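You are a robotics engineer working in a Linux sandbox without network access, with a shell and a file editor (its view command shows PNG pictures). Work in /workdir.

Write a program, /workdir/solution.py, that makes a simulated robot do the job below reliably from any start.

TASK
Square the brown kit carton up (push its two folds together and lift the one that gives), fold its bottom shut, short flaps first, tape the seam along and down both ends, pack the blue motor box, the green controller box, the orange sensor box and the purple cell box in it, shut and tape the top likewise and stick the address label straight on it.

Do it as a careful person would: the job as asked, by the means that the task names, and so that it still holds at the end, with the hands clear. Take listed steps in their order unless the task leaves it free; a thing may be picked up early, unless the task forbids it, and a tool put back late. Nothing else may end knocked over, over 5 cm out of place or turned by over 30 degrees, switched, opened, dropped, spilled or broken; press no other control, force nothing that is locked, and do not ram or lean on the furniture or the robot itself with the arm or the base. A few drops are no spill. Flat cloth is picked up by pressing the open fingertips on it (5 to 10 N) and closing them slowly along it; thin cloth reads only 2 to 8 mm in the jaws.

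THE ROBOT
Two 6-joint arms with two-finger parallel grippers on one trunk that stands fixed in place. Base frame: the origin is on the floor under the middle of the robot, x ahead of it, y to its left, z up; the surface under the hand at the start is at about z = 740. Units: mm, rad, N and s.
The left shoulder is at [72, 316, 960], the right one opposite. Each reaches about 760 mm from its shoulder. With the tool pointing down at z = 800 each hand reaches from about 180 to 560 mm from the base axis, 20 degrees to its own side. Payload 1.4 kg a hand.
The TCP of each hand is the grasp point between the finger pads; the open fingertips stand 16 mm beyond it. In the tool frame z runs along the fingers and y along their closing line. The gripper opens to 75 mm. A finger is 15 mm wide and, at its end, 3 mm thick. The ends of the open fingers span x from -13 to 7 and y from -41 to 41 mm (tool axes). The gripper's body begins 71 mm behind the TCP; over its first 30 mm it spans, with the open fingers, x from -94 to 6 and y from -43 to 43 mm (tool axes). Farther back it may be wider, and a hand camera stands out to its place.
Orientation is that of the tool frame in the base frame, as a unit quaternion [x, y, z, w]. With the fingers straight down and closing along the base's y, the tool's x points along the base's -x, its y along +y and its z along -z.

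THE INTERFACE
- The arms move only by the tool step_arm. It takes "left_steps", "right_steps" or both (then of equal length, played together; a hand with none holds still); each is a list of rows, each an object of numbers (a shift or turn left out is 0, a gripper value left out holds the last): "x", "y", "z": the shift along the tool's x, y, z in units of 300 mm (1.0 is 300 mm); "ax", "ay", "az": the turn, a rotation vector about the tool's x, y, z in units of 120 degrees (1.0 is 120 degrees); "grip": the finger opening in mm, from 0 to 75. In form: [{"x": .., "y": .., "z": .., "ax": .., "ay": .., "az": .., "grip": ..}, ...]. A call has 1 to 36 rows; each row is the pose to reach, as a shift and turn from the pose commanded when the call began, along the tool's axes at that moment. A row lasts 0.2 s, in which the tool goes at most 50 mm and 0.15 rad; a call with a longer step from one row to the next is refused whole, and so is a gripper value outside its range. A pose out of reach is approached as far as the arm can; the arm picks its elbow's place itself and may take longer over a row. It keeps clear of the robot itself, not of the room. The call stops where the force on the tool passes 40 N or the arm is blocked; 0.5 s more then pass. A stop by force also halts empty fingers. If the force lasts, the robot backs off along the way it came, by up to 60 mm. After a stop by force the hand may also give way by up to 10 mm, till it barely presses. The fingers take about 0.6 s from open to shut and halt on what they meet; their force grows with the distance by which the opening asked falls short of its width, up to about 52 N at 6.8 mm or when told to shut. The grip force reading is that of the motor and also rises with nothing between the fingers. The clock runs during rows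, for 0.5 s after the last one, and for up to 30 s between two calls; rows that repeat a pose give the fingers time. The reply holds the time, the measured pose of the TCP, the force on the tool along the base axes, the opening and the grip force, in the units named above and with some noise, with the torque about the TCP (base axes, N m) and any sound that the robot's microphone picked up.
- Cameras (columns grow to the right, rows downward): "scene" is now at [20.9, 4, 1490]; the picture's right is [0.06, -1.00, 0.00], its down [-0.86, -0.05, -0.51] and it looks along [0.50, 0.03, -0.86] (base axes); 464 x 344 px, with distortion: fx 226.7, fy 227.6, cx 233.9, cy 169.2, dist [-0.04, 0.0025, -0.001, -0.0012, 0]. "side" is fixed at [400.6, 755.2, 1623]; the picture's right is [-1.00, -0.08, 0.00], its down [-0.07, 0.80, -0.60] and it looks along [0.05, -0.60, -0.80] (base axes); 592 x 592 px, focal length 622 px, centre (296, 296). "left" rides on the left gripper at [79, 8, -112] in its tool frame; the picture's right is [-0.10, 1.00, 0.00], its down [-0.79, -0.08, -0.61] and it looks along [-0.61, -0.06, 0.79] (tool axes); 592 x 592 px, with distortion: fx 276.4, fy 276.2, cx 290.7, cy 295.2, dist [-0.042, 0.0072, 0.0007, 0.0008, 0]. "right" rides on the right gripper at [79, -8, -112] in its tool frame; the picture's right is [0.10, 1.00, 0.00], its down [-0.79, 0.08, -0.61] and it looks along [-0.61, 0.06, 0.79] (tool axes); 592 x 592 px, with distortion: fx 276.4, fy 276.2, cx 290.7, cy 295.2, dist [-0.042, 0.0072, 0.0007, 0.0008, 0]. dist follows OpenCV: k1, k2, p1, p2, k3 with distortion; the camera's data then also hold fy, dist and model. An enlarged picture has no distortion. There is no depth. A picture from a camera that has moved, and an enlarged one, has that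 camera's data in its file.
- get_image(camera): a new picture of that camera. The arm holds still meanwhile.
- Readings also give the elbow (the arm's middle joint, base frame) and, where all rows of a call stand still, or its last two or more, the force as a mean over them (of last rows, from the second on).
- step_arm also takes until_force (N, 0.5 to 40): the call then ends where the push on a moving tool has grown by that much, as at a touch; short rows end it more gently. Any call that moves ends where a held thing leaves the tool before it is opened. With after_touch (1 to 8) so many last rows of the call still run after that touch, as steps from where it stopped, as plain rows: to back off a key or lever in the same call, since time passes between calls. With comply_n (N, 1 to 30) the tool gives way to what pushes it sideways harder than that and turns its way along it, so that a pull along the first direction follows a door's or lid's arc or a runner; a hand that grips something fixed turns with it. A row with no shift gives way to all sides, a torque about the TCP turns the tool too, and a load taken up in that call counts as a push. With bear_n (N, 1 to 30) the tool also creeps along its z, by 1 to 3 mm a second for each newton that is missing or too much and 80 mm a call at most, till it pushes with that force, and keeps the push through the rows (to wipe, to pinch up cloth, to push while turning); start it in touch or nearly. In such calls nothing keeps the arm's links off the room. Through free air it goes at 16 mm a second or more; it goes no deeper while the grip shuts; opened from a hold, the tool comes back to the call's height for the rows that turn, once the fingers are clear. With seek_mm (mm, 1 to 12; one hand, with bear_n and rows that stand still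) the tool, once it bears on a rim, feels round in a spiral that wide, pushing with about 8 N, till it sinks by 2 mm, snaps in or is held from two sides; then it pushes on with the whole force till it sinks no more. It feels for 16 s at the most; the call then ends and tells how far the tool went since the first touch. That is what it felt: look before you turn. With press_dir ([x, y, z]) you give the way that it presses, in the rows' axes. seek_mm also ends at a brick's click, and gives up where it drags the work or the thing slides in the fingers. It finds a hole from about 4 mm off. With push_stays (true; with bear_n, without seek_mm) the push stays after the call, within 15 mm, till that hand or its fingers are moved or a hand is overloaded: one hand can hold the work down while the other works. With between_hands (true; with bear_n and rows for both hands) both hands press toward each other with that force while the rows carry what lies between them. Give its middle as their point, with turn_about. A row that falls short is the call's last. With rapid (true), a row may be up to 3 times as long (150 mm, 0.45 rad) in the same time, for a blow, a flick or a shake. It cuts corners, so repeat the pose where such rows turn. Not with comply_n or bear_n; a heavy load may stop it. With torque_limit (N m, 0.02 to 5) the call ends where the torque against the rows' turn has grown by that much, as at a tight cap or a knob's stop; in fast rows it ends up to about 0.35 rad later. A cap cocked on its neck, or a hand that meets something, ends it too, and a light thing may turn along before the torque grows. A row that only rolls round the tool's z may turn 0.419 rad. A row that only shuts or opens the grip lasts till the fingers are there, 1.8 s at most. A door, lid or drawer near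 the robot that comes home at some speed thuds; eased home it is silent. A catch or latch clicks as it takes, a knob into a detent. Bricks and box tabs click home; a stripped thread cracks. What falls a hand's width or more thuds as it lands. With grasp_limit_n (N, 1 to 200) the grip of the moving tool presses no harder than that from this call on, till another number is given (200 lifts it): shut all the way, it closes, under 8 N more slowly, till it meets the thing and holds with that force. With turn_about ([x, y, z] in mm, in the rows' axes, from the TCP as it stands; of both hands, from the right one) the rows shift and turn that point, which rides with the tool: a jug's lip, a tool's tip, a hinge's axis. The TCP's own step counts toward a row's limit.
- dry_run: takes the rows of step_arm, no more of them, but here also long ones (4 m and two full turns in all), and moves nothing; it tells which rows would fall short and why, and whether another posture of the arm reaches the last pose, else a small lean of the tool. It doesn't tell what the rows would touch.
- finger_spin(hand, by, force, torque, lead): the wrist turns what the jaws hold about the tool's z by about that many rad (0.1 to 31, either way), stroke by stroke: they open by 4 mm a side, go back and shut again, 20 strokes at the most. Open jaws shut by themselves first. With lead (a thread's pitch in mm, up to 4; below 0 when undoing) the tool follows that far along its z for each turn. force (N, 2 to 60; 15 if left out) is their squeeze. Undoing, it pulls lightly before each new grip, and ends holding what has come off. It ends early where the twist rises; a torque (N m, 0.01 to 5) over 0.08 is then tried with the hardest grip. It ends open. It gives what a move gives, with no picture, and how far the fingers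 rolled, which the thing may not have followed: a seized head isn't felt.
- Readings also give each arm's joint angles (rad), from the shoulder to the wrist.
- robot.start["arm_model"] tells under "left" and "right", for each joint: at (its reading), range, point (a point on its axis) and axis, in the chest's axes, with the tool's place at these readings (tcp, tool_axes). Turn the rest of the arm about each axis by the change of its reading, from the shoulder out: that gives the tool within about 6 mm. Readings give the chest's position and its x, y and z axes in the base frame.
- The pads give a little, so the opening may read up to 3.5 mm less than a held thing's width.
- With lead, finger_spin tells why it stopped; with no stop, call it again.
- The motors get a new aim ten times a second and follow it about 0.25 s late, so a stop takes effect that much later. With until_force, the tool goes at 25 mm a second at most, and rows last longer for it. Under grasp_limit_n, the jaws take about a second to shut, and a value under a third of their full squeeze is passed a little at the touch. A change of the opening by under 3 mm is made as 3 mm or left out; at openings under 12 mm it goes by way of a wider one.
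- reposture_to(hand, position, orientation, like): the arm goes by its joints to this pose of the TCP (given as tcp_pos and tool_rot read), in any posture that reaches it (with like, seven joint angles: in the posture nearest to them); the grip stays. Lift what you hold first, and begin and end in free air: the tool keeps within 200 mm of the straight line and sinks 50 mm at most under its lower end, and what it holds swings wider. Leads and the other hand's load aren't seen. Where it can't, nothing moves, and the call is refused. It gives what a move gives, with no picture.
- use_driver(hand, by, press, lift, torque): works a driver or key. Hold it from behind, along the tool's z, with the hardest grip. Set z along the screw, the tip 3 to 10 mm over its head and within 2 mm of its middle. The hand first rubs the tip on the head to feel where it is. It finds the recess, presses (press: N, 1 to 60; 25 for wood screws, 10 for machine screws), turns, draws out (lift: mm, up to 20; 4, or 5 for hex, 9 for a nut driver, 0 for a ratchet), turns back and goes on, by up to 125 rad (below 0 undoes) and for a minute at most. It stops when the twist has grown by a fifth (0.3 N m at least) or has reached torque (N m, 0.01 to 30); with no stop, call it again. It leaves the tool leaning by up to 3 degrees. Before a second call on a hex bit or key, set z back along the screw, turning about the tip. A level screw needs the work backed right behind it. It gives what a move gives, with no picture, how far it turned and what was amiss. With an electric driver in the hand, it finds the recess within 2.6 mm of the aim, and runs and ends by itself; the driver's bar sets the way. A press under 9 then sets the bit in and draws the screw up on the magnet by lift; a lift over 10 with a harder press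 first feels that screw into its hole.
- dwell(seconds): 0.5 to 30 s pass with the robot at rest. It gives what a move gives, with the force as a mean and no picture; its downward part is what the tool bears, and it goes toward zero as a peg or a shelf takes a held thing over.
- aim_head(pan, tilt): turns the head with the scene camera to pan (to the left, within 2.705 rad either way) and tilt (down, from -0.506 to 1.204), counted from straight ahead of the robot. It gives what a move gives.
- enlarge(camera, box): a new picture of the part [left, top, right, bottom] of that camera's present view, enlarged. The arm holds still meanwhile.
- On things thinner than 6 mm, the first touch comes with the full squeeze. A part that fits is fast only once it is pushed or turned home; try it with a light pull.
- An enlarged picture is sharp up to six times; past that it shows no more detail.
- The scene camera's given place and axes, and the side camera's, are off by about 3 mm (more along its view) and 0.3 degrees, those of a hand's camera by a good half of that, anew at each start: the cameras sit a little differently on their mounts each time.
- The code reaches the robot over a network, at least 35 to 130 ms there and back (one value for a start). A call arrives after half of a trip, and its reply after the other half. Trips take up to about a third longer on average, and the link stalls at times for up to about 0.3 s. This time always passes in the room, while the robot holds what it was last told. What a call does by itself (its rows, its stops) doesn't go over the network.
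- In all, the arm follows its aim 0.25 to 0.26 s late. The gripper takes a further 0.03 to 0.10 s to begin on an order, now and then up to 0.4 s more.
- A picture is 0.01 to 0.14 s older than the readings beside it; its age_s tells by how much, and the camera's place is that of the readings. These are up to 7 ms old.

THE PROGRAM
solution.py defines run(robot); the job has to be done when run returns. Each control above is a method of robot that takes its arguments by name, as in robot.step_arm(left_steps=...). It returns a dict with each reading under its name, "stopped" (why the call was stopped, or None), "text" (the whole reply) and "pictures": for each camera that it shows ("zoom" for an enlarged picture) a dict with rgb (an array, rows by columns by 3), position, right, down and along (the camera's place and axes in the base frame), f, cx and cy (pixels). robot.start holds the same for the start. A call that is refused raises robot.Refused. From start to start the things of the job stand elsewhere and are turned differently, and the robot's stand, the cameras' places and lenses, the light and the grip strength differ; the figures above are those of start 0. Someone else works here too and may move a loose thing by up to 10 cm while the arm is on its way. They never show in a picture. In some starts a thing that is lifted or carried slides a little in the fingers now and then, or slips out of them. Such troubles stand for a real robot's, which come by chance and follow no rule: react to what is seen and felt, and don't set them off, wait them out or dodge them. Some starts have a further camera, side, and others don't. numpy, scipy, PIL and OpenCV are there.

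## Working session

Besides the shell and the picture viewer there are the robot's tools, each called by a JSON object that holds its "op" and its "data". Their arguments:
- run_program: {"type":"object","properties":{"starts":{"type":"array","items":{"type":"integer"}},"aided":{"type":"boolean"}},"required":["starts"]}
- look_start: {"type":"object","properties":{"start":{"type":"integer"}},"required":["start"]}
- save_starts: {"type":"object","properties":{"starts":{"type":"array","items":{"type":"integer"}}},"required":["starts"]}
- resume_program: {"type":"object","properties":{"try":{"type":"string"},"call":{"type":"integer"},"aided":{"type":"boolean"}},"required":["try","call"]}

Start 0 reads:
t: 0.0
left_tcp_pos: [183.1, 528.7, 995.2]
left_tool_rot: [-0.002, 1.0, 0.008, -0.002]
left_wrist_force: [0.0, -0.4, 0.2]
left_torque: [0.02, -0.03, 0.02]
left_width: 75.1
left_finger_force: 0.1
left_joint angles: [-0.934, 0.033, 0.0, 1.733, 1.365, 1.581, -0.93]
left_elbow: [76.9, 322.9, 1224.0]
right_tcp_pos: [272.5, -22.2, 956.0]
right_tool_rot: [-0.002, 1.0, -0.001, 0.002]
right_wrist_force: [0.9, -0.3, -0.5]
right_torque: [0.01, 0.03, 0.0]
right_width: 75.1
right_finger_force: 0.0
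right_joint angles: [0.827, 0.412, 0.0, 1.421, 1.307, 1.576, 0.824]
right_elbow: [145.0, -207.0, 1201.9]
chest position: [0.1, -0.1, 959.9]
chest axes: [[1.0, 0.0, 0.0], [0.0, 1.0, 0.0], [0.0, 0.0, 1.0]]
head pan, tilt: [0.059, 1.04]
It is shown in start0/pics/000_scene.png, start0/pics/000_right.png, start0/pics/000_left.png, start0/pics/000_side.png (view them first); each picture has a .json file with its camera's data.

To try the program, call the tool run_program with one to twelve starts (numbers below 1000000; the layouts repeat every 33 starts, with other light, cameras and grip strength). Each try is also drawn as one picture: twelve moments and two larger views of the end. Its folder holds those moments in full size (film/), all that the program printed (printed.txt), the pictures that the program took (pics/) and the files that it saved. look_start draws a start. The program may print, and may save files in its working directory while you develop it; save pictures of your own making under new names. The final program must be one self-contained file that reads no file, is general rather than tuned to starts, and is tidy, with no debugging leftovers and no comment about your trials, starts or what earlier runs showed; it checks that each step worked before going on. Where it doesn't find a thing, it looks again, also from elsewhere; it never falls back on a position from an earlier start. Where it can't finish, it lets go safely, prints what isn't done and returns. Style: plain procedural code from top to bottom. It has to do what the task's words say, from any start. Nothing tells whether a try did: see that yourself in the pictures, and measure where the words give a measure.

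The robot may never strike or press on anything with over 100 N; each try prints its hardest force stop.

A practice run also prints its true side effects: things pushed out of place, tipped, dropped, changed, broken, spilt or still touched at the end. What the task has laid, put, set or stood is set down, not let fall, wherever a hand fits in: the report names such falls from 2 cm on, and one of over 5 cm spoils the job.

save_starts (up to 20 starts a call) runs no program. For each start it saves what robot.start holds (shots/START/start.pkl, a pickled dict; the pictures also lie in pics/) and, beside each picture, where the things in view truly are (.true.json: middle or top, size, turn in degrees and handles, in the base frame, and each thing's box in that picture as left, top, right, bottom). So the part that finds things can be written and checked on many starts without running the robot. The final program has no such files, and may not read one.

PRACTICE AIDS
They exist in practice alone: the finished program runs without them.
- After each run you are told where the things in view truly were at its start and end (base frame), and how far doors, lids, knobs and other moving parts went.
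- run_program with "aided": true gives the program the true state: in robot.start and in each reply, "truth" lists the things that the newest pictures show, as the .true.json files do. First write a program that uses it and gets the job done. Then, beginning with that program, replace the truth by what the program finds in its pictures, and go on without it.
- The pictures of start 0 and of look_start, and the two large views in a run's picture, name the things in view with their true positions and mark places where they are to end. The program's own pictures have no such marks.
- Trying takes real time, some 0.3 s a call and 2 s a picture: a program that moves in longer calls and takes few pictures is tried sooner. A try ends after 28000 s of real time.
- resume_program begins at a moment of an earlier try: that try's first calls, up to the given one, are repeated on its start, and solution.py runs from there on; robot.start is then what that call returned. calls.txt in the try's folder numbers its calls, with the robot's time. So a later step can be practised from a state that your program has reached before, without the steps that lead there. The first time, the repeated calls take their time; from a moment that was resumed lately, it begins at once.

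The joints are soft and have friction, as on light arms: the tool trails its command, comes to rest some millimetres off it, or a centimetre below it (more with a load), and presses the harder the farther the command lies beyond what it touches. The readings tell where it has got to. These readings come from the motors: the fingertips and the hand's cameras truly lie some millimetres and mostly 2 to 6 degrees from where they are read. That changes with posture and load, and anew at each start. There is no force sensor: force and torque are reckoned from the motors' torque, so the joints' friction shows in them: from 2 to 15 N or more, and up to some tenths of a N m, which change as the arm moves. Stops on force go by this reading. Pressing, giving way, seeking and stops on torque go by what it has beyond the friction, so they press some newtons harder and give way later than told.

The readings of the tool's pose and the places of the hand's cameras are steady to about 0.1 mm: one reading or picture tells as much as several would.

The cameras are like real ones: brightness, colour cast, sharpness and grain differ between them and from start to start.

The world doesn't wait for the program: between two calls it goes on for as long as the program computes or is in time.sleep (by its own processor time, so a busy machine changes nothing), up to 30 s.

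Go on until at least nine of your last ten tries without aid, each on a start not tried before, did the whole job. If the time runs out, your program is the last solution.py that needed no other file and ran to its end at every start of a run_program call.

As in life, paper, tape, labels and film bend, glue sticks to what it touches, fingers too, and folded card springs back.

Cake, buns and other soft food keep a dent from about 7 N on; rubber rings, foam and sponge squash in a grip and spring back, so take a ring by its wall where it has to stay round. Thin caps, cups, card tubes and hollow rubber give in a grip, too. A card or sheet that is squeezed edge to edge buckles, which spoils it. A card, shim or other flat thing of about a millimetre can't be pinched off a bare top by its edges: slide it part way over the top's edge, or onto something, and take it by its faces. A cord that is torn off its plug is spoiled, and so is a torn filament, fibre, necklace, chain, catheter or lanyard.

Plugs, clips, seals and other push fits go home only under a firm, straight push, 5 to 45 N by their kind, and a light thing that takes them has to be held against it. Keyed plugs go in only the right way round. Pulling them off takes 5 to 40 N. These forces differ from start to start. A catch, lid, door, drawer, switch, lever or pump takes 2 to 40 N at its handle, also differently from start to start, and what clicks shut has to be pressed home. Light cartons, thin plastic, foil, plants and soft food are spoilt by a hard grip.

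```bash
cd /workdir; ls -laR . | head -50; cat start0/pics/*.json; nproc; free -g; python3 -c "import cv2, scipy, numpy; print(cv2.__version__, scipy.__version__, numpy.__version__)"
```

```text
.:
total 16
drwxr-xr-x  4 agent agent 4096 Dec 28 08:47 .
drwxr-xr-x 22 root  root  4096 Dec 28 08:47 ..
drwxr-xr-x  2 agent agent 4096 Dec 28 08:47 pics
drwxr-xr-x  3 agent agent 4096 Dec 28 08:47 start0

./pics:
total 8
drwxr-xr-x 2 agent agent 4096 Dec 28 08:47 .
drwxr-xr-x 4 agent agent 4096 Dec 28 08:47 ..

./start0:
total 12
drwxr-xr-x 3 agent agent 4096 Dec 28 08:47 .
drwxr-xr-x 4 agent agent 4096 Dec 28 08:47 ..
drwxr-xr-x 2 agent agent 4096 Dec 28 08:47 pics

./start0/pics:
total 1816
drwxr-xr-x 2 agent agent   4096 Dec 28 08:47 .
drwxr-xr-x 3 agent agent   4096 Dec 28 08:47 ..
-rw-r--r-- 1 agent agent    274 Jan  1  1970 000_left.json
-rw-r--r-- 1 agent agent 447981 Jan  1  1970 000_left.png
-rw-r--r-- 1 agent agent    272 Jan  1  1970 000_right.json
-rw-r--r-- 1 agent agent 524817 Jan  1  1970 000_right.png
-rw-r--r-- 1 agent agent    270 Jan  1  1970 000_scene.json
-rw-r--r-- 1 agent agent 253281 Jan  1  1970 000_scene.png
-rw-r--r-- 1 agent agent    197 Jan  1  1970 000_side.json
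-rw-r--r-- 1 agent agent 598608 Jan  1  1970 000_side.png
{"position": [104.9, 534.9, 1108.0], "right": [0.0954, 0.9953, 0.0138], "down": [0.7893, -0.0841, 0.6083], "along": [0.6065, -0.0472, -0.7936], "f": 276.4, "cx": 290.7, "cy": 295.2, "fy": 276.2, "dist": [-0.042, 0.0072, 0.0007, 0.0008, 0], "model": "radial", "age_s": 0.025}{"position": [192.4, -30.3, 1067.3], "right": [-0.0999, 0.995, -0.0037], "down": [0.7849, 0.081, 0.6143], "along": [0.6115, 0.0584, -0.7891], "f": 276.4, "cx": 290.7, "cy": 295.2, "fy": 276.2, "dist": [-0.042, 0.0072, 0.0007, 0.0008, 0], "model": "radial", "age_s": 0.041}{"position": [20.9, 4.0, 1490.0], "right": [0.0597, -0.9982, 0.0], "down": [-0.8612, -0.0515, -0.5057], "along": [0.5048, 0.0302, -0.8627], "f": 226.7, "cx": 233.9, "cy": 169.2, "fy": 227.6, "dist": [-0.04, 0.0025, -0.001, -0.0012, 0], "model": "radial", "age_s": 0.021}{"position": [400.6, 755.2, 1623.0], "right": [-0.9966, -0.0818, 0.0], "down": [-0.0653, 0.7954, -0.6026], "along": [0.0493, -0.6005, -0.7981], "f": 621.7, "cx": 296.0, "cy": 296.0, "age_s": 0.049}2
               total        used        free      shared  buff/cache   available
Mem:               3           0           3           0           0           3
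Swap:              0           0           0
4.12.0 1.16.1 2.3.5
```

View /workdir/start0/pics/000_scene.png

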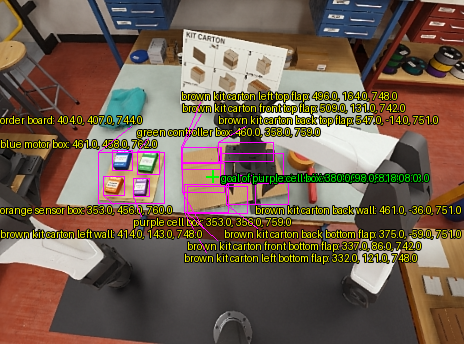

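View /workdir/start0/pics/000_side.png

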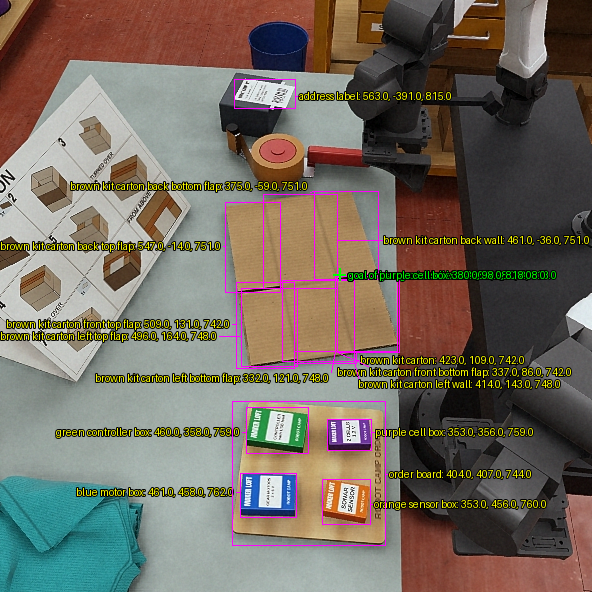

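View /workdir/start0/pics/000_right.png

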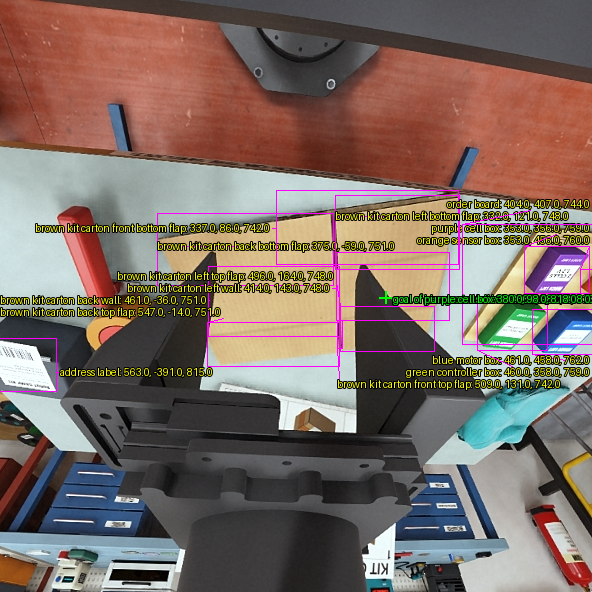

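View /workdir/start0/pics/000_left.png

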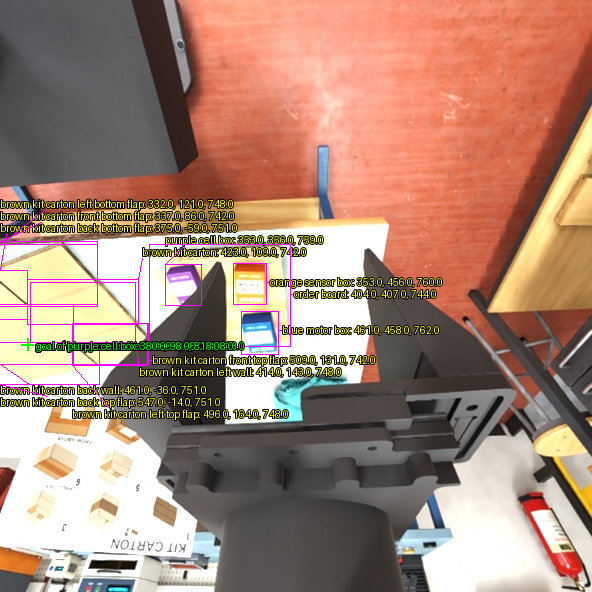

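{"op": "save_starts", "data": {"starts": [0,1,2,3,4,5,6,7,8,9,10,11,12,13,14,15,16,17,18,19]}}

```text
shots/0: start.pkl, pics/000_scene.true.json, pics/000_right.true.json, pics/000_left.true.json, pics/000_side.true.json
shots/1: start.pkl, pics/000_scene.true.json, pics/000_right.true.json, pics/000_left.true.json, pics/000_side.true.json
shots/2: start.pkl, pics/000_scene.true.json, pics/000_right.true.json, pics/000_left.true.json, pics/000_side.true.json
shots/3: start.pkl, pics/000_scene.true.json, pics/000_right.true.json, pics/000_left.true.json, pics/000_side.true.json
shots/4: start.pkl, pics/000_scene.true.json, pics/000_right.true.json, pics/000_left.true.json, pics/000_side.true.json
shots/5: start.pkl, pics/000_scene.true.json, pics/000_right.true.json, pics/000_left.true.json, pics/000_side.true.json
shots/6: start.pkl, pics/000_scene.true.json, pics/000_right.true.json, pics/000_left.true.json, pics/000_side.true.json
shots/7: start.pkl, pics/000_scene.true.json, pics/000_right.true.json, pics/000_left.true.json, pics/000_side.true.json
shots/8: start.pkl, pics/000_scene.true.json, pics/000_right.true.json, pics/000_left.true.json, pics/000_side.true.json
shots/9: start.pkl, pics/000_scene.true.json, pics/000_right.true.json, pics/000_left.true.json, pics/000_side.true.json
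shots/10: start.pkl, pics/000_scene.true.json, pics/000_right.true.json, pics/000_left.true.json, pics/000_side.true.json
shots/11: start.pkl, pics/000_scene.true.json, pics/000_right.true.json, pics/000_left.true.json, pics/000_side.true.json
shots/12: start.pkl, pics/000_scene.true.json, pics/000_right.true.json, pics/000_left.true.json, pics/000_side.true.json
shots/13: start.pkl, pics/000_scene.true.json, pics/000_right.true.json, pics/000_left.true.json, pics/000_side.true.json
shots/14: start.pkl, pics/000_scene.true.json, pics/000_right.true.json, pics/000_left.true.json, pics/000_side.true.json
shots/15: start.pkl, pics/000_scene.true.json, pics/000_right.true.json, pics/000_left.true.json, pics/000_side.true.json
shots/16: start.pkl, pics/000_scene.true.json, pics/000_right.true.json, pics/000_left.true.json, pics/000_side.true.json
shots/17: start.pkl, pics/000_scene.true.json, pics/000_right.true.json, pics/000_left.true.json, pics/000_side.true.json
shots/18: start.pkl, pics/000_scene.true.json, pics/000_right.true.json, pics/000_left.true.json, pics/000_side.true.json
shots/19: start.pkl, pics/000_scene.true.json, pics/000_right.true.json, pics/000_left.true.json, pics/000_side.true.json
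```

{"op": "save_starts", "data": {"starts": [20,21,22,23,24,25,26,27,28,29,30,31,32]}}

```text
shots/20: start.pkl, pics/000_scene.true.json, pics/000_right.true.json, pics/000_left.true.json, pics/000_side.true.json
shots/21: start.pkl, pics/000_scene.true.json, pics/000_right.true.json, pics/000_left.true.json, pics/000_side.true.json
shots/22: start.pkl, pics/000_scene.true.json, pics/000_right.true.json, pics/000_left.true.json, pics/000_side.true.json
shots/23: start.pkl, pics/000_scene.true.json, pics/000_right.true.json, pics/000_left.true.json, pics/000_side.true.json
shots/24: start.pkl, pics/000_scene.true.json, pics/000_right.true.json, pics/000_left.true.json, pics/000_side.true.json
shots/25: start.pkl, pics/000_scene.true.json, pics/000_right.true.json, pics/000_left.true.json, pics/000_side.true.json
shots/26: start.pkl, pics/000_scene.true.json, pics/000_right.true.json, pics/000_left.true.json, pics/000_side.true.json
shots/27: start.pkl, pics/000_scene.true.json, pics/000_right.true.json, pics/000_left.true.json, pics/000_side.true.json
shots/28: start.pkl, pics/000_scene.true.json, pics/000_right.true.json, pics/000_left.true.json, pics/000_side.true.json
shots/29: start.pkl, pics/000_scene.true.json, pics/000_right.true.json, pics/000_left.true.json, pics/000_side.true.json
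shots/30: start.pkl, pics/000_scene.true.json, pics/000_right.true.json, pics/000_left.true.json, pics/000_side.true.json
shots/31: start.pkl, pics/000_scene.true.json, pics/000_right.true.json, pics/000_left.true.json, pics/000_side.true.json
shots/32: start.pkl, pics/000_scene.true.json, pics/000_right.true.json, pics/000_left.true.json, pics/000_side.true.json
```

```bash
cd /workdir; ls -R shots/0; cat shots/0/pics/000_side.true.json; echo; python3 -c "
import pickle
d=pickle.load(open('shots/0/start.pkl','rb'))
for k,v in d.items():
    if k=='pictures':
        for c,p in v.items(): print(c,{a:(b if a!='rgb' else b.shape) for a,b in p.items()})
    else: print(k,repr(v))
"
```

```text
shots/0:
pics
start.pkl

shots/0/pics:
000_left.json
000_left.png
000_left.true.json
000_right.json
000_right.png
000_right.true.json
000_scene.json
000_scene.png
000_scene.true.json
000_side.json
000_side.png
000_side.true.json
{"time_s": 0.0, "things": [{"name": "brown kit carton", "centre": [423.0, 109.0, 742.0], "size": [220.0, 101.0, 4.0], "yaw": -75.0, "tilt": 0, "foot_top_z": [740.0, 743.0], "box": [294, 351, 356, 363]}, {"name": "blue motor box", "centre": [461.0, 458.0, 762.0], "size": [50.0, 75.0, 28.0], "yaw": -86.0, "tilt": 0, "foot_top_z": [748.0, 776.0], "box": [240, 473, 296, 517]}, {"name": "brown kit carton inside", "top": [380.0, 98.0, 818.0], "size": [208.0, 138.0], "yaw": -75.0}, {"name": "green controller box", "centre": [460.0, 358.0, 759.0], "size": [54.0, 85.0, 22.0], "yaw": -93.0, "tilt": 0, "foot_top_z": [748.0, 770.0], "box": [246, 407, 308, 453]}, {"name": "orange sensor box", "centre": [353.0, 456.0, 760.0], "size": [45.0, 60.0, 24.0], "yaw": -95.0, "tilt": 0, "foot_top_z": [748.0, 772.0], "box": [322, 479, 370, 524]}, {"name": "purple cell box", "centre":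 [353.0, 356.0, 759.0], "size": [40.0, 62.0, 22.0], "yaw": -84.0, "tilt": 0, "foot_top_z": [748.0, 770.0], "box": [327, 419, 371, 450]}, {"name": "address label", "centre": [563.0, -391.0, 815.0], "size": [76.0, 114.0, 0.0], "yaw": -100.0, "tilt": 0, "foot_top_z": [814.0, 816.0], "box": [234, 79, 295, 108]}, {"name": "brown kit carton back bottom flap", "centre": [375.0, -59.0, 751.0], "handles": [[355.0, -101.0, 751.0]], "moves": "turns", "axis": [0.25, -0.97, 0.0], "pivot": [412.0, -49.0, 751.0], "now": 0.0, "shut_open": [90.0, 0.0], "box": [314, 191, 378, 279]}, {"name": "brown kit carton front bottom flap", "centre": [337.0, 86.0, 742.0], "handles": [[299.0, 113.0, 742.0]], "moves": "turns", "axis": [-0.25, 0.97, 0.0], "pivot": [374.0, 96.0, 742.0], "now": 0.0, "shut_open": [90.0, 0.0], "box": [337, 274, 399, 352]}, {"name": "brown kit carton left bottom flap", "centre": [332.0, 121.0, 748.0], "handles": [[309.0, 91.0, 749.0]], "moves": "turns", "axis": [0.25, -0.97, 0.03], "pivot": [369.0, 131.0, 748.0], "now": 0.0, "shut_open": [90.0, 0.0], "box": [335, 276, 397, 351]}, {"name": "brown kit carton back wall", "centre": [461.0, -36.0, 751.0], "moves": "turns", "axis": [-0.97, -0.25, 0.0], "pivot": [489.0, -143.0, 749.0], "now": 178.0, "shut_open": [90.0, 0.0], "box": [263, 194, 337, 288]}, {"name": "brown kit carton left wall", "centre": [414.0, 143.0, 748.0], "moves": "turns", "axis": [-0.97, -0.25, 0.0], "pivot": [433.0, 70.0, 749.0], "now": 2.0, "shut_open": [90.0, 0.0], "box": [282, 280, 354, 361]}, {"name": "brown kit carton back top flap", "centre": [547.0, -14.0, 751.0], "handles": [[576.0, -6.0, 751.0]], "moves": "turns", "axis": [-0.25, 0.97, 0.0], "pivot": [510.0, -23.0, 751.0], "now": 0.0, "shut_open": [90.0, 0.0], "box": [225, 202, 280, 292]}, {"name": "brown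 kit carton front top flap", "centre": [509.0, 131.0, 742.0], "handles": [[538.0, 139.0, 742.0]], "moves": "turns", "axis": [0.25, -0.97, 0.0], "pivot": [472.0, 122.0, 742.0], "now": 0.0, "shut_open": [90.0, 0.0], "box": [236, 282, 294, 368]}, {"name": "order board", "centre": [404.0, 407.0, 744.0], "size": [200.0, 210.0, 8.0], "yaw": -89.0, "tilt": 0, "foot_top_z": [740.0, 748.0], "box": [232, 401, 385, 545]}, {"name": "brown kit carton left top flap", "centre": [496.0, 164.0, 748.0], "handles": [[525.0, 172.0, 748.0]], "moves": "turns", "axis": [-0.25, 0.97, -0.03], "pivot": [459.0, 155.0, 748.0], "now": 0.0, "shut_open": [90.0, 0.0], "box": [241, 288, 297, 366]}]}
stopped None
text 't: 0.0\nleft_tcp_pos: [183.1, 528.7, 995.2]\nleft_tool_rot: [-0.002, 1.0, 0.008, -0.002]\nleft_wrist_force: [0.0, -0.4, 0.2]\nleft_torque: [0.02, -0.03, 0.02]\nleft_width: 75.1\nleft_finger_force: 0.1\nleft_joint angles: [-0.934, 0.033, 0.0, 1.733, 1.365, 1.581, -0.93]\nleft_elbow: [76.9, 322.9, 1224.0]\nright_tcp_pos: [272.5, -22.2, 956.0]\nright_tool_rot: [-0.002, 1.0, -0.001, 0.002]\nright_wrist_force: [0.9, -0.3, -0.5]\nright_torque: [0.01, 0.03, 0.0]\nright_width: 75.1\nright_finger_force: 0.0\nright_joint angles: [0.827, 0.412, 0.0, 1.421, 1.307, 1.576, 0.824]\nright_elbow: [145.0, -207.0, 1201.9]\nchest position: [0.1, -0.1, 959.9]\nchest axes: [[1.0, 0.0, 0.0], [0.0, 1.0, 0.0], [0.0, 0.0, 1.0]]\nhead pan, tilt: [0.059, 1.04]'
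t 0.0
left_tcp_pos [183.1, 528.7, 995.2]
left_tool_rot [-0.002, 1.0, 0.008, -0.002]
left_wrist_force [0.0, -0.4, 0.2]
left_torque [0.02, -0.03, 0.02]
left_width 75.1
left_finger_force 0.1
left_joint angles [-0.934, 0.033, 0.0, 1.733, 1.365, 1.581, -0.93]
left_elbow [76.9, 322.9, 1224.0]
right_tcp_pos [272.5, -22.2, 956.0]
right_tool_rot [-0.002, 1.0, -0.001, 0.002]
right_wrist_force [0.9, -0.3, -0.5]
right_torque [0.01, 0.03, 0.0]
right_width 75.1
right_finger_force 0.0
right_joint angles [0.827, 0.412, 0.0, 1.421, 1.307, 1.576, 0.824]
right_elbow [145.0, -207.0, 1201.9]
chest position [0.1, -0.1, 959.9]
chest axes [[1.0, 0.0, 0.0], [0.0, 1.0, 0.0], [0.0, 0.0, 1.0]]
head pan, tilt [0.059, 1.04]
scene {'position': array([  20.9,    4. , 1490. ]), 'right': array([ 0.0597, -0.9982,  0.    ]), 'down': array([-0.8612, -0.0515, -0.5057]), 'along': array([ 0.5048,  0.0302, -0.8627]), 'f': 226.7, 'cx': 233.9, 'cy': 169.2, 'fy': 227.6, 'dist': array([-0.04  ,  0.0025, -0.001 , -0.0012,  0.    ]), 'model': 'radial', 'age_s': 0.021, 'rgb': (344, 464, 3)}
right {'position': array([ 192.4,  -30.3, 1067.3]), 'right': array([-0.0999,  0.995 , -0.0037]), 'down': array([0.7849, 0.081 , 0.6143]), 'along': array([ 0.6115,  0.0584, -0.7891]), 'f': 276.4, 'cx': 290.7, 'cy': 295.2, 'fy': 276.2, 'dist': array([-0.042 ,  0.0072,  0.0007,  0.0008,  0.    ]), 'model': 'radial', 'age_s': 0.041, 'rgb': (592, 592, 3)}
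left {'position': array([ 104.9,  534.9, 1108. ]), 'right': array([0.0954, 0.9953, 0.0138]), 'down': array([ 0.7893, -0.0841,  0.6083]), 'along': array([ 0.6065, -0.0472, -0.7936]), 'f': 276.4, 'cx': 290.7, 'cy': 295.2, 'fy': 276.2, 'dist': array([-0.042 ,  0.0072,  0.0007,  0.0008,  0.    ]), 'model': 'radial', 'age_s': 0.025, 'rgb': (592, 592, 3)}
side {'position': array([ 400.6,  755.2, 1623. ]), 'right': array([-0.9966, -0.0818,  0.    ]), 'down': array([-0.0653,  0.7954, -0.6026]), 'along': array([ 0.0493, -0.6005, -0.7981]), 'f': 621.7, 'cx': 296.0, 'cy': 296.0, 'age_s': 0.049, 'rgb': (592, 592, 3)}
arm_model {'left': {'at': [-0.93393, 0.03299, 0.00017, 1.73259, 1.36555, 1.58197, -0.93096], 'range': [[-2.58309, 3.01942], [-1.53589, 2.05949], [0.0, 0.0], [0.03491, 3.05433], [-1.53589, 1.53589], [0.03491, 3.10669], [-2.05949, 2.05949]], 'point': [[60.0, 300.0, -40.9], [71.9, 316.1, 0.0], [71.9, 316.1, 0.0], [77.1, 323.1, 263.9], [227.0, 525.6, 275.3], [250.9, 558.0, 201.7], [227.3, 526.8, 166.0]], 'axis': [[0.0, 0.0, -1.0], [-0.8039, 0.5947, 0.0], [0.0, 0.0, 0.0], [-0.8039, 0.5947, 0.0], [-0.8039, 0.5947, 0.0], [0.5947, 0.8039, 0.0105], [0.0027, -0.0151, 0.9999]], 'slides': [False, False, False, False, False, False, False], 'tcp': [183.0, 528.7, 35.2], 'tool_axes': [[-1.0, -0.0029, 0.0027], [-0.0029, 0.9999, 0.0151], [-0.0027, 0.0151, -0.9999]]}, 'right': {'at': [0.82694, 0.4119, 0.0, 1.4207, 1.30795, 1.57551, 0.82397], 'range': [[-2.58309, 3.01942], [-1.53589, 2.05949], [0.0, 0.0], [0.03491, 3.05433], [-1.53589, 1.53589], [0.03491, 3.10669], [-2.05949, 2.05949]], 'point': [[60.0, -300.0, -40.9], [73.5, -285.3, 0.0], [73.5, -285.3, 0.0], [145.1, -207.5, 241.9], [315.9, -21.9, 236.5], [342.7, 7.2, 162.5], [316.1, -22.0, 127.2]], 'axis': [[0.0, 0.0, 1.0], [-0.7358, 0.6771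, 0.0], [0.0, 0.0, 0.0], [-0.7358, 0.6771, 0.0], [-0.7358, 0.6771, 0.0], [-0.6771, -0.7358, -0.0011], [0.0042, -0.0024, -1.0]], 'slides': [False, False, False, False, False, False, False], 'tcp': [272.6, -22.4, -4.0], 'tool_axes': [[-1.0, -0.003, -0.0042], [-0.003, 1.0, -0.0024], [0.0042, -0.0024, -1.0]]}}
```

```bash
cd /workdir; mkdir -p v; cat > tab.py <<'E'
import json,pickle,glob
for s in range(33):
    T={}
    for f in glob.glob(f'shots/{s}/pics/*.true.json'):
        for t in json.load(open(f))['things']: T[t['name']]=t
    d=pickle.load(open(f'shots/{s}/start.pkl','rb'))
    print(s,list(d['pictures']), d['left_tcp_pos'],d['right_tcp_pos'],d['head pan, tilt'],d['pictures']['scene']['position'])
    for n,t in T.items():
        if 'size' in t: print('    ',n,t.get('centre',t.get('top')),t['size'],t['yaw'])
E
python3 tab.py | head -120
python3 -c "
from PIL import Image
im=Image.open('shots/0/pics/000_side.png'); im.resize((1184,1184),Image.LANCZOS).save('v/a.png')
im=Image.open('shots/0/pics/000_scene.png'); im.resize((1392,1032),Image.LANCZOS).save('v/b.png')
"
```

```text
0 ['scene', 'right', 'left', 'side'] [183.1, 528.7, 995.2] [272.5, -22.2, 956.0] [0.059, 1.04] [  20.9    4.  1490. ]
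     brown kit carton [423.0, 109.0, 742.0] [220.0, 101.0, 4.0] -75.0
     blue motor box [461.0, 458.0, 762.0] [50.0, 75.0, 28.0] -86.0
     brown kit carton inside [380.0, 98.0, 818.0] [208.0, 138.0] -75.0
     green controller box [460.0, 358.0, 759.0] [54.0, 85.0, 22.0] -93.0
     orange sensor box [353.0, 456.0, 760.0] [45.0, 60.0, 24.0] -95.0
     purple cell box [353.0, 356.0, 759.0] [40.0, 62.0, 22.0] -84.0
     address label [563.0, -391.0, 815.0] [76.0, 114.0, 0.0] -100.0
     order board [404.0, 407.0, 744.0] [200.0, 210.0, 8.0] -89.0
1 ['scene', 'right', 'left', 'side'] [208.8, 515.4, 1003.7] [271.2, -24.3, 956.6] [-0.002, 1.129] [ 1.5700e+01 -1.0000e-01  1.4829e+03]
     blue motor box [459.0, 272.0, 762.0] [50.0, 75.0, 28.0] 161.0
     brown kit carton inside [430.0, 76.0, 818.0] [208.0, 138.0] -90.0
     green controller box [367.0, 312.0, 759.0] [54.0, 85.0, 22.0] 154.0
     orange sensor box [499.0, 372.0, 760.0] [45.0, 60.0, 24.0] 152.0
     purple cell box [407.0, 411.0, 759.0] [40.0, 62.0, 22.0] 163.0
     address label [529.0, -417.0, 815.0] [76.0, 114.0, 0.0] -76.0
     red tape gun [480.0, -248.0, 769.0] [307.0, 125.0, 58.0] -2.0
     order board [434.0, 344.0, 744.0] [200.0, 210.0, 8.0] 158.0
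2 ['scene', 'right', 'left', 'side'] [287.0, 566.3, 957.1] [267.9, -53.0, 956.0] [-0.068, 0.791] [  34.8   -5.5 1508.5]
     brown kit carton [495.0, 36.0, 742.0] [220.0, 101.0, 4.0] -98.0
     blue motor box [603.0, 323.0, 762.0] [50.0, 75.0, 28.0] -88.0
     brown kit carton inside [450.0, 42.0, 818.0] [208.0, 138.0] -98.0
     green controller box [599.0, 223.0, 759.0] [54.0, 85.0, 22.0] -95.0
     orange sensor box [495.0, 324.0, 760.0] [45.0, 60.0, 24.0] -97.0
     purple cell box [492.0, 224.0, 759.0] [40.0, 62.0, 22.0] -86.0
     address label [497.0, -458.0, 815.0] [76.0, 114.0, 0.0] -84.0
     red tape gun [475.0, -296.0, 769.0] [307.0, 125.0, 58.0] -1.0
3 ['scene', 'right', 'left', 'side'] [310.8, 383.6, 996.7] [309.8, -372.5, 954.0] [0.047, 1.105] [  17.2    2.9 1484.8]
     brown kit carton [384.0, 60.0, 742.0] [220.0, 101.0, 4.0] -76.0
     blue motor box [437.0, 393.0, 762.0] [50.0, 75.0, 28.0] -172.0
     brown kit carton inside [341.0, 49.0, 818.0] [208.0, 138.0] -76.0
     green controller box [337.0, 387.0, 759.0] [54.0, 85.0, 22.0] -179.0
     orange sensor box [428.0, 500.0, 760.0] [45.0, 60.0, 24.0] 179.0
     purple cell box [328.0, 494.0, 759.0] [40.0, 62.0, 22.0] -170.0
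     address label [411.0, -463.0, 815.0] [76.0, 114.0, 0.0] -71.0
     label feeder [435.0, -454.0, 777.0] [120.0, 118.0, 75.0] -71.0
     red tape gun [405.0, -287.0, 769.0] [307.0, 125.0, 58.0] -5.0
     order board [382.0, 446.0, 744.0] [200.0, 210.0, 8.0] -175.0
4 ['scene', 'right', 'left', 'side'] [214.0, 511.8, 995.6] [267.0, -46.5, 956.5] [-0.014, 0.962] [ 2.5900e+01 -1.0000e+00  1.4954e+03]
     brown kit carton [506.0, 72.0, 742.0] [220.0, 101.0, 4.0] -85.0
     blue motor box [574.0, 316.0, 762.0] [50.0, 75.0, 28.0] -153.0
     brown kit carton inside [462.0, 68.0, 818.0] [208.0, 138.0] -85.0
     green controller box [482.0, 278.0, 759.0] [54.0, 85.0, 22.0] -160.0
     orange sensor box [530.0, 415.0, 760.0] [45.0, 60.0, 24.0] -162.0
     purple cell box [438.0, 376.0, 759.0] [40.0, 62.0, 22.0] -151.0
     address label [581.0, -391.0, 815.0] [76.0, 114.0, 0.0] -87.0
5 ['scene', 'right', 'left', 'side'] [374.0, 227.5, 956.1] [312.5, -113.5, 956.6] [-0.169, 1.141] [  13.3  -10.1 1483.6]
     brown kit carton [395.0, -30.0, 742.0] [220.0, 101.0, 4.0] -92.0
     blue motor box [240.0, 245.0, 762.0] [50.0, 75.0, 28.0] 82.0
     brown kit carton inside [351.0, -29.0, 818.0] [208.0, 138.0] -92.0
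     green controller box [263.0, 343.0, 759.0] [54.0, 85.0, 22.0] 75.0
     orange sensor box [346.0, 224.0, 760.0] [45.0, 60.0, 24.0] 73.0
     purple cell box [368.0, 322.0, 759.0] [40.0, 62.0, 22.0] 84.0
     address label [440.0, -536.0, 815.0] [76.0, 114.0, 0.0] -88.0
     order board [307.0, 283.0, 744.0] [200.0, 210.0, 8.0] 79.0
6 ['scene', 'right', 'left', 'side'] [253.0, 591.3, 957.1] [272.5, -15.5, 955.6] [0.002, 1.201] [9.9000e+00 1.0000e-01 1.4802e+03]
     brown kit carton [445.0, 82.0, 742.0] [220.0, 101.0, 4.0] -88.0
     blue motor box [519.0, 365.0, 762.0] [50.0, 75.0, 28.0] -94.0
     brown kit carton inside [400.0, 81.0, 818.0] [208.0, 138.0] -88.0
     green controller box [503.0, 267.0, 759.0] [54.0, 85.0, 22.0] -101.0
     orange sensor box [412.0, 379.0, 760.0] [45.0, 60.0, 24.0] -103.0
     purple cell box [397.0, 280.0, 759.0] [40.0, 62.0, 22.0] -92.0
     address label [492.0, -395.0, 815.0] [76.0, 114.0, 0.0] -111.0
     red tape gun [417.0, -239.0, 769.0] [307.0, 125.0, 58.0] -3.0
7 ['scene', 'right', 'left', 'side'] [249.3, 594.9, 957.3] [301.4, -396.7, 953.7] [0.019, 1.192] [1.0500e+01 1.1000e+00 1.4806e+03]
     brown kit carton [472.0, 32.0, 742.0] [220.0, 101.0, 4.0] -97.0
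     blue motor box [495.0, 370.0, 762.0] [50.0, 75.0, 28.0] -169.0
     brown kit carton inside [428.0, 37.0, 818.0] [208.0, 138.0] -97.0
     green controller box [396.0, 360.0, 759.0] [54.0, 85.0, 22.0] -176.0
     orange sensor box [481.0, 477.0, 760.0] [45.0, 60.0, 24.0] -178.0
     purple cell box [382.0, 466.0, 759.0] [40.0, 62.0, 22.0] -167.0
     address label [482.0, -470.0, 815.0] [76.0, 114.0, 0.0] -71.0
     label feeder [506.0, -461.0, 777.0] [120.0, 118.0, 75.0] -71.0
     red tape gun [458.0, -295.0, 769.0] [307.0, 125.0, 58.0] -2.0
     order board [438.0, 421.0, 744.0] [200.0, 210.0, 8.0] -172.0
8 ['scene', 'right', 'left', 'side'] [242.7, 596.8, 956.8] [269.0, -49.3, 956.1] [0.01, 1.037] [2.1300e+01 6.0000e-01 1.4903e+03]
     brown kit carton [411.0, 68.0, 742.0] [220.0, 101.0, 4.0] -81.0
     blue motor box [507.0, 341.0, 762.0] [50.0, 75.0, 28.0] -151.0
     brown kit carton inside [367.0, 61.0, 818.0] [208.0, 138.0] -81.0
     green controller box [416.0, 300.0, 759.0] [54.0, 85.0, 22.0] -158.0
     orange sensor box [460.0, 438.0, 760.0] [45.0, 60.0, 24.0] -160.0
     purple cell box [369.0, 397.0, 759.0] [40.0, 62.0, 22.0] -149.0
     address label [513.0, -403.0, 815.0] [76.0, 114.0, 0.0] -87.0
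     order board [437.0, 372.0, 744.0] [200.0, 210.0, 8.0] -154.0
9 ['scene', 'right', 'left', 'side'] [254.4, 472.9, 986.4] [303.0, -140.3, 988.0] [-0.351, 1.072] [  15.1  -22.3 1487.9]
     brown kit carton [464.0, -26.0, 742.0] [220.0, 101.0, 4.0] -92.0
     blue motor box [439.0, 160.0, 762.0] [50.0, 75.0, 28.0] 100.0
     brown kit carton inside [419.0, -24.0, 818.0] [208.0, 138.0] -92.0
     green controller box [429.0, 260.0, 759.0] [54.0, 85.0, 22.0] 93.0
     orange sensor box [546.0, 174.0, 760.0] [45.0, 60.0, 24.0] 91.0
     purple cell box [535.0, 273.0, 759.0] [40.0, 62.0, 22.0] 102.0
     address label [476.0, -513.0, 815.0] [76.0, 114.0, 0.0] -82.0
10 ['scene', 'right', 'left', 'side'] [257.5, 298.3, 979.9] [272.8, -0.4, 956.1] [-0.066, 1.119] [  15.7   -4.  1485. ]
     brown kit carton [335.0, 61.0, 742.0] [220.0, 101.0, 4.0] -103.0
     blue motor box [249.0, 274.0, 762.0] [50.0, 75.0, 28.0] 93.0
     brown kit carton inside [291.0, 71.0, 818.0] [208.0, 138.0] -103.0
     green controller box [252.0, 374.0, 759.0] [54.0, 85.0, 22.0] 86.0
     orange sensor box [357.0, 274.0, 760.0] [45.0, 60.0, 24.0] 84.0
     purple cell box [359.0, 374.0, 759.0] [40.0, 62.0, 22.0] 95.0
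     address label [460.0, -459.0, 815.0] [76.0, 114.0, 0.0] -88.0
     order board [307.0, 324.0, 744.0] [200.0, 210.0, 8.0] 90.0
11 ['scene', 'right', 'left', 'side'] [346.7, 312.5, 955.8] [271.0, -27.2, 956.6] [0.065, 1.016] [  22.6    4.5 1491.7]
     brown kit carton [468.0, 58.0, 742.0] [220.0, 101.0, 4.0] -101.0
     blue motor box [394.0, 388.0, 762.0] [50.0, 75.0, 28.0] 57.0
     brown kit carton inside [424.0, 67.0, 818.0] [208.0, 138.0] -101.0
     green controller box [455.0, 467.0, 759.0] [54.0, 85.0, 22.0] 50.0
     orange sensor box [481.0, 324.0, 760.0] [45.0, 60.0, 24.0] 48.0
     purple cell box [541.0, 404.0, 759.0] [40.0, 62.0, 22.0] 59.0
     address label [618.0, -387.0, 815.0] [76.0, 114.0, 0.0] -93.0
     order board [470.0, 394.0, 744.0] [200.0, 210.0, 8.0] 54.0
12 ['scene', 'right', 'left', 'side'] [204.1, 522.7, 954.8] [302.3, -394.4, 976.8] [0.026, 1.037] [  21.3    1.8 1490.2]
     brown kit carton [479.0, 34.0, 742.0] [220.0, 101.0, 4.0] -90.0
     blue motor box [431.0, 501.0, 762.0] [50.0, 75.0, 28.0] -42.0
     brown kit carton inside [435.0, 34.0, 818.0] [208.0, 138.0] -90.0
     green controller box [499.0, 429.0, 759.0] [54.0, 85.0, 22.0] -49.0
     orange sensor box [354.0, 425.0, 760.0] [45.0, 60.0, 24.0] -51.0
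     purple cell box [424.0, 353.0, 759.0] [40.0, 62.0, 22.0] -40.0
     address label [529.0, -450.0, 815.0] [76.0, 114.0, 0.0] -90.0
     red tape gun [476.0, -295.0, 769.0] [307.0, 125.0, 58.0] 0.0
     order board [425.0, 425.0, 744.0] [200.0, 210.0, 8.0] -45.0
```

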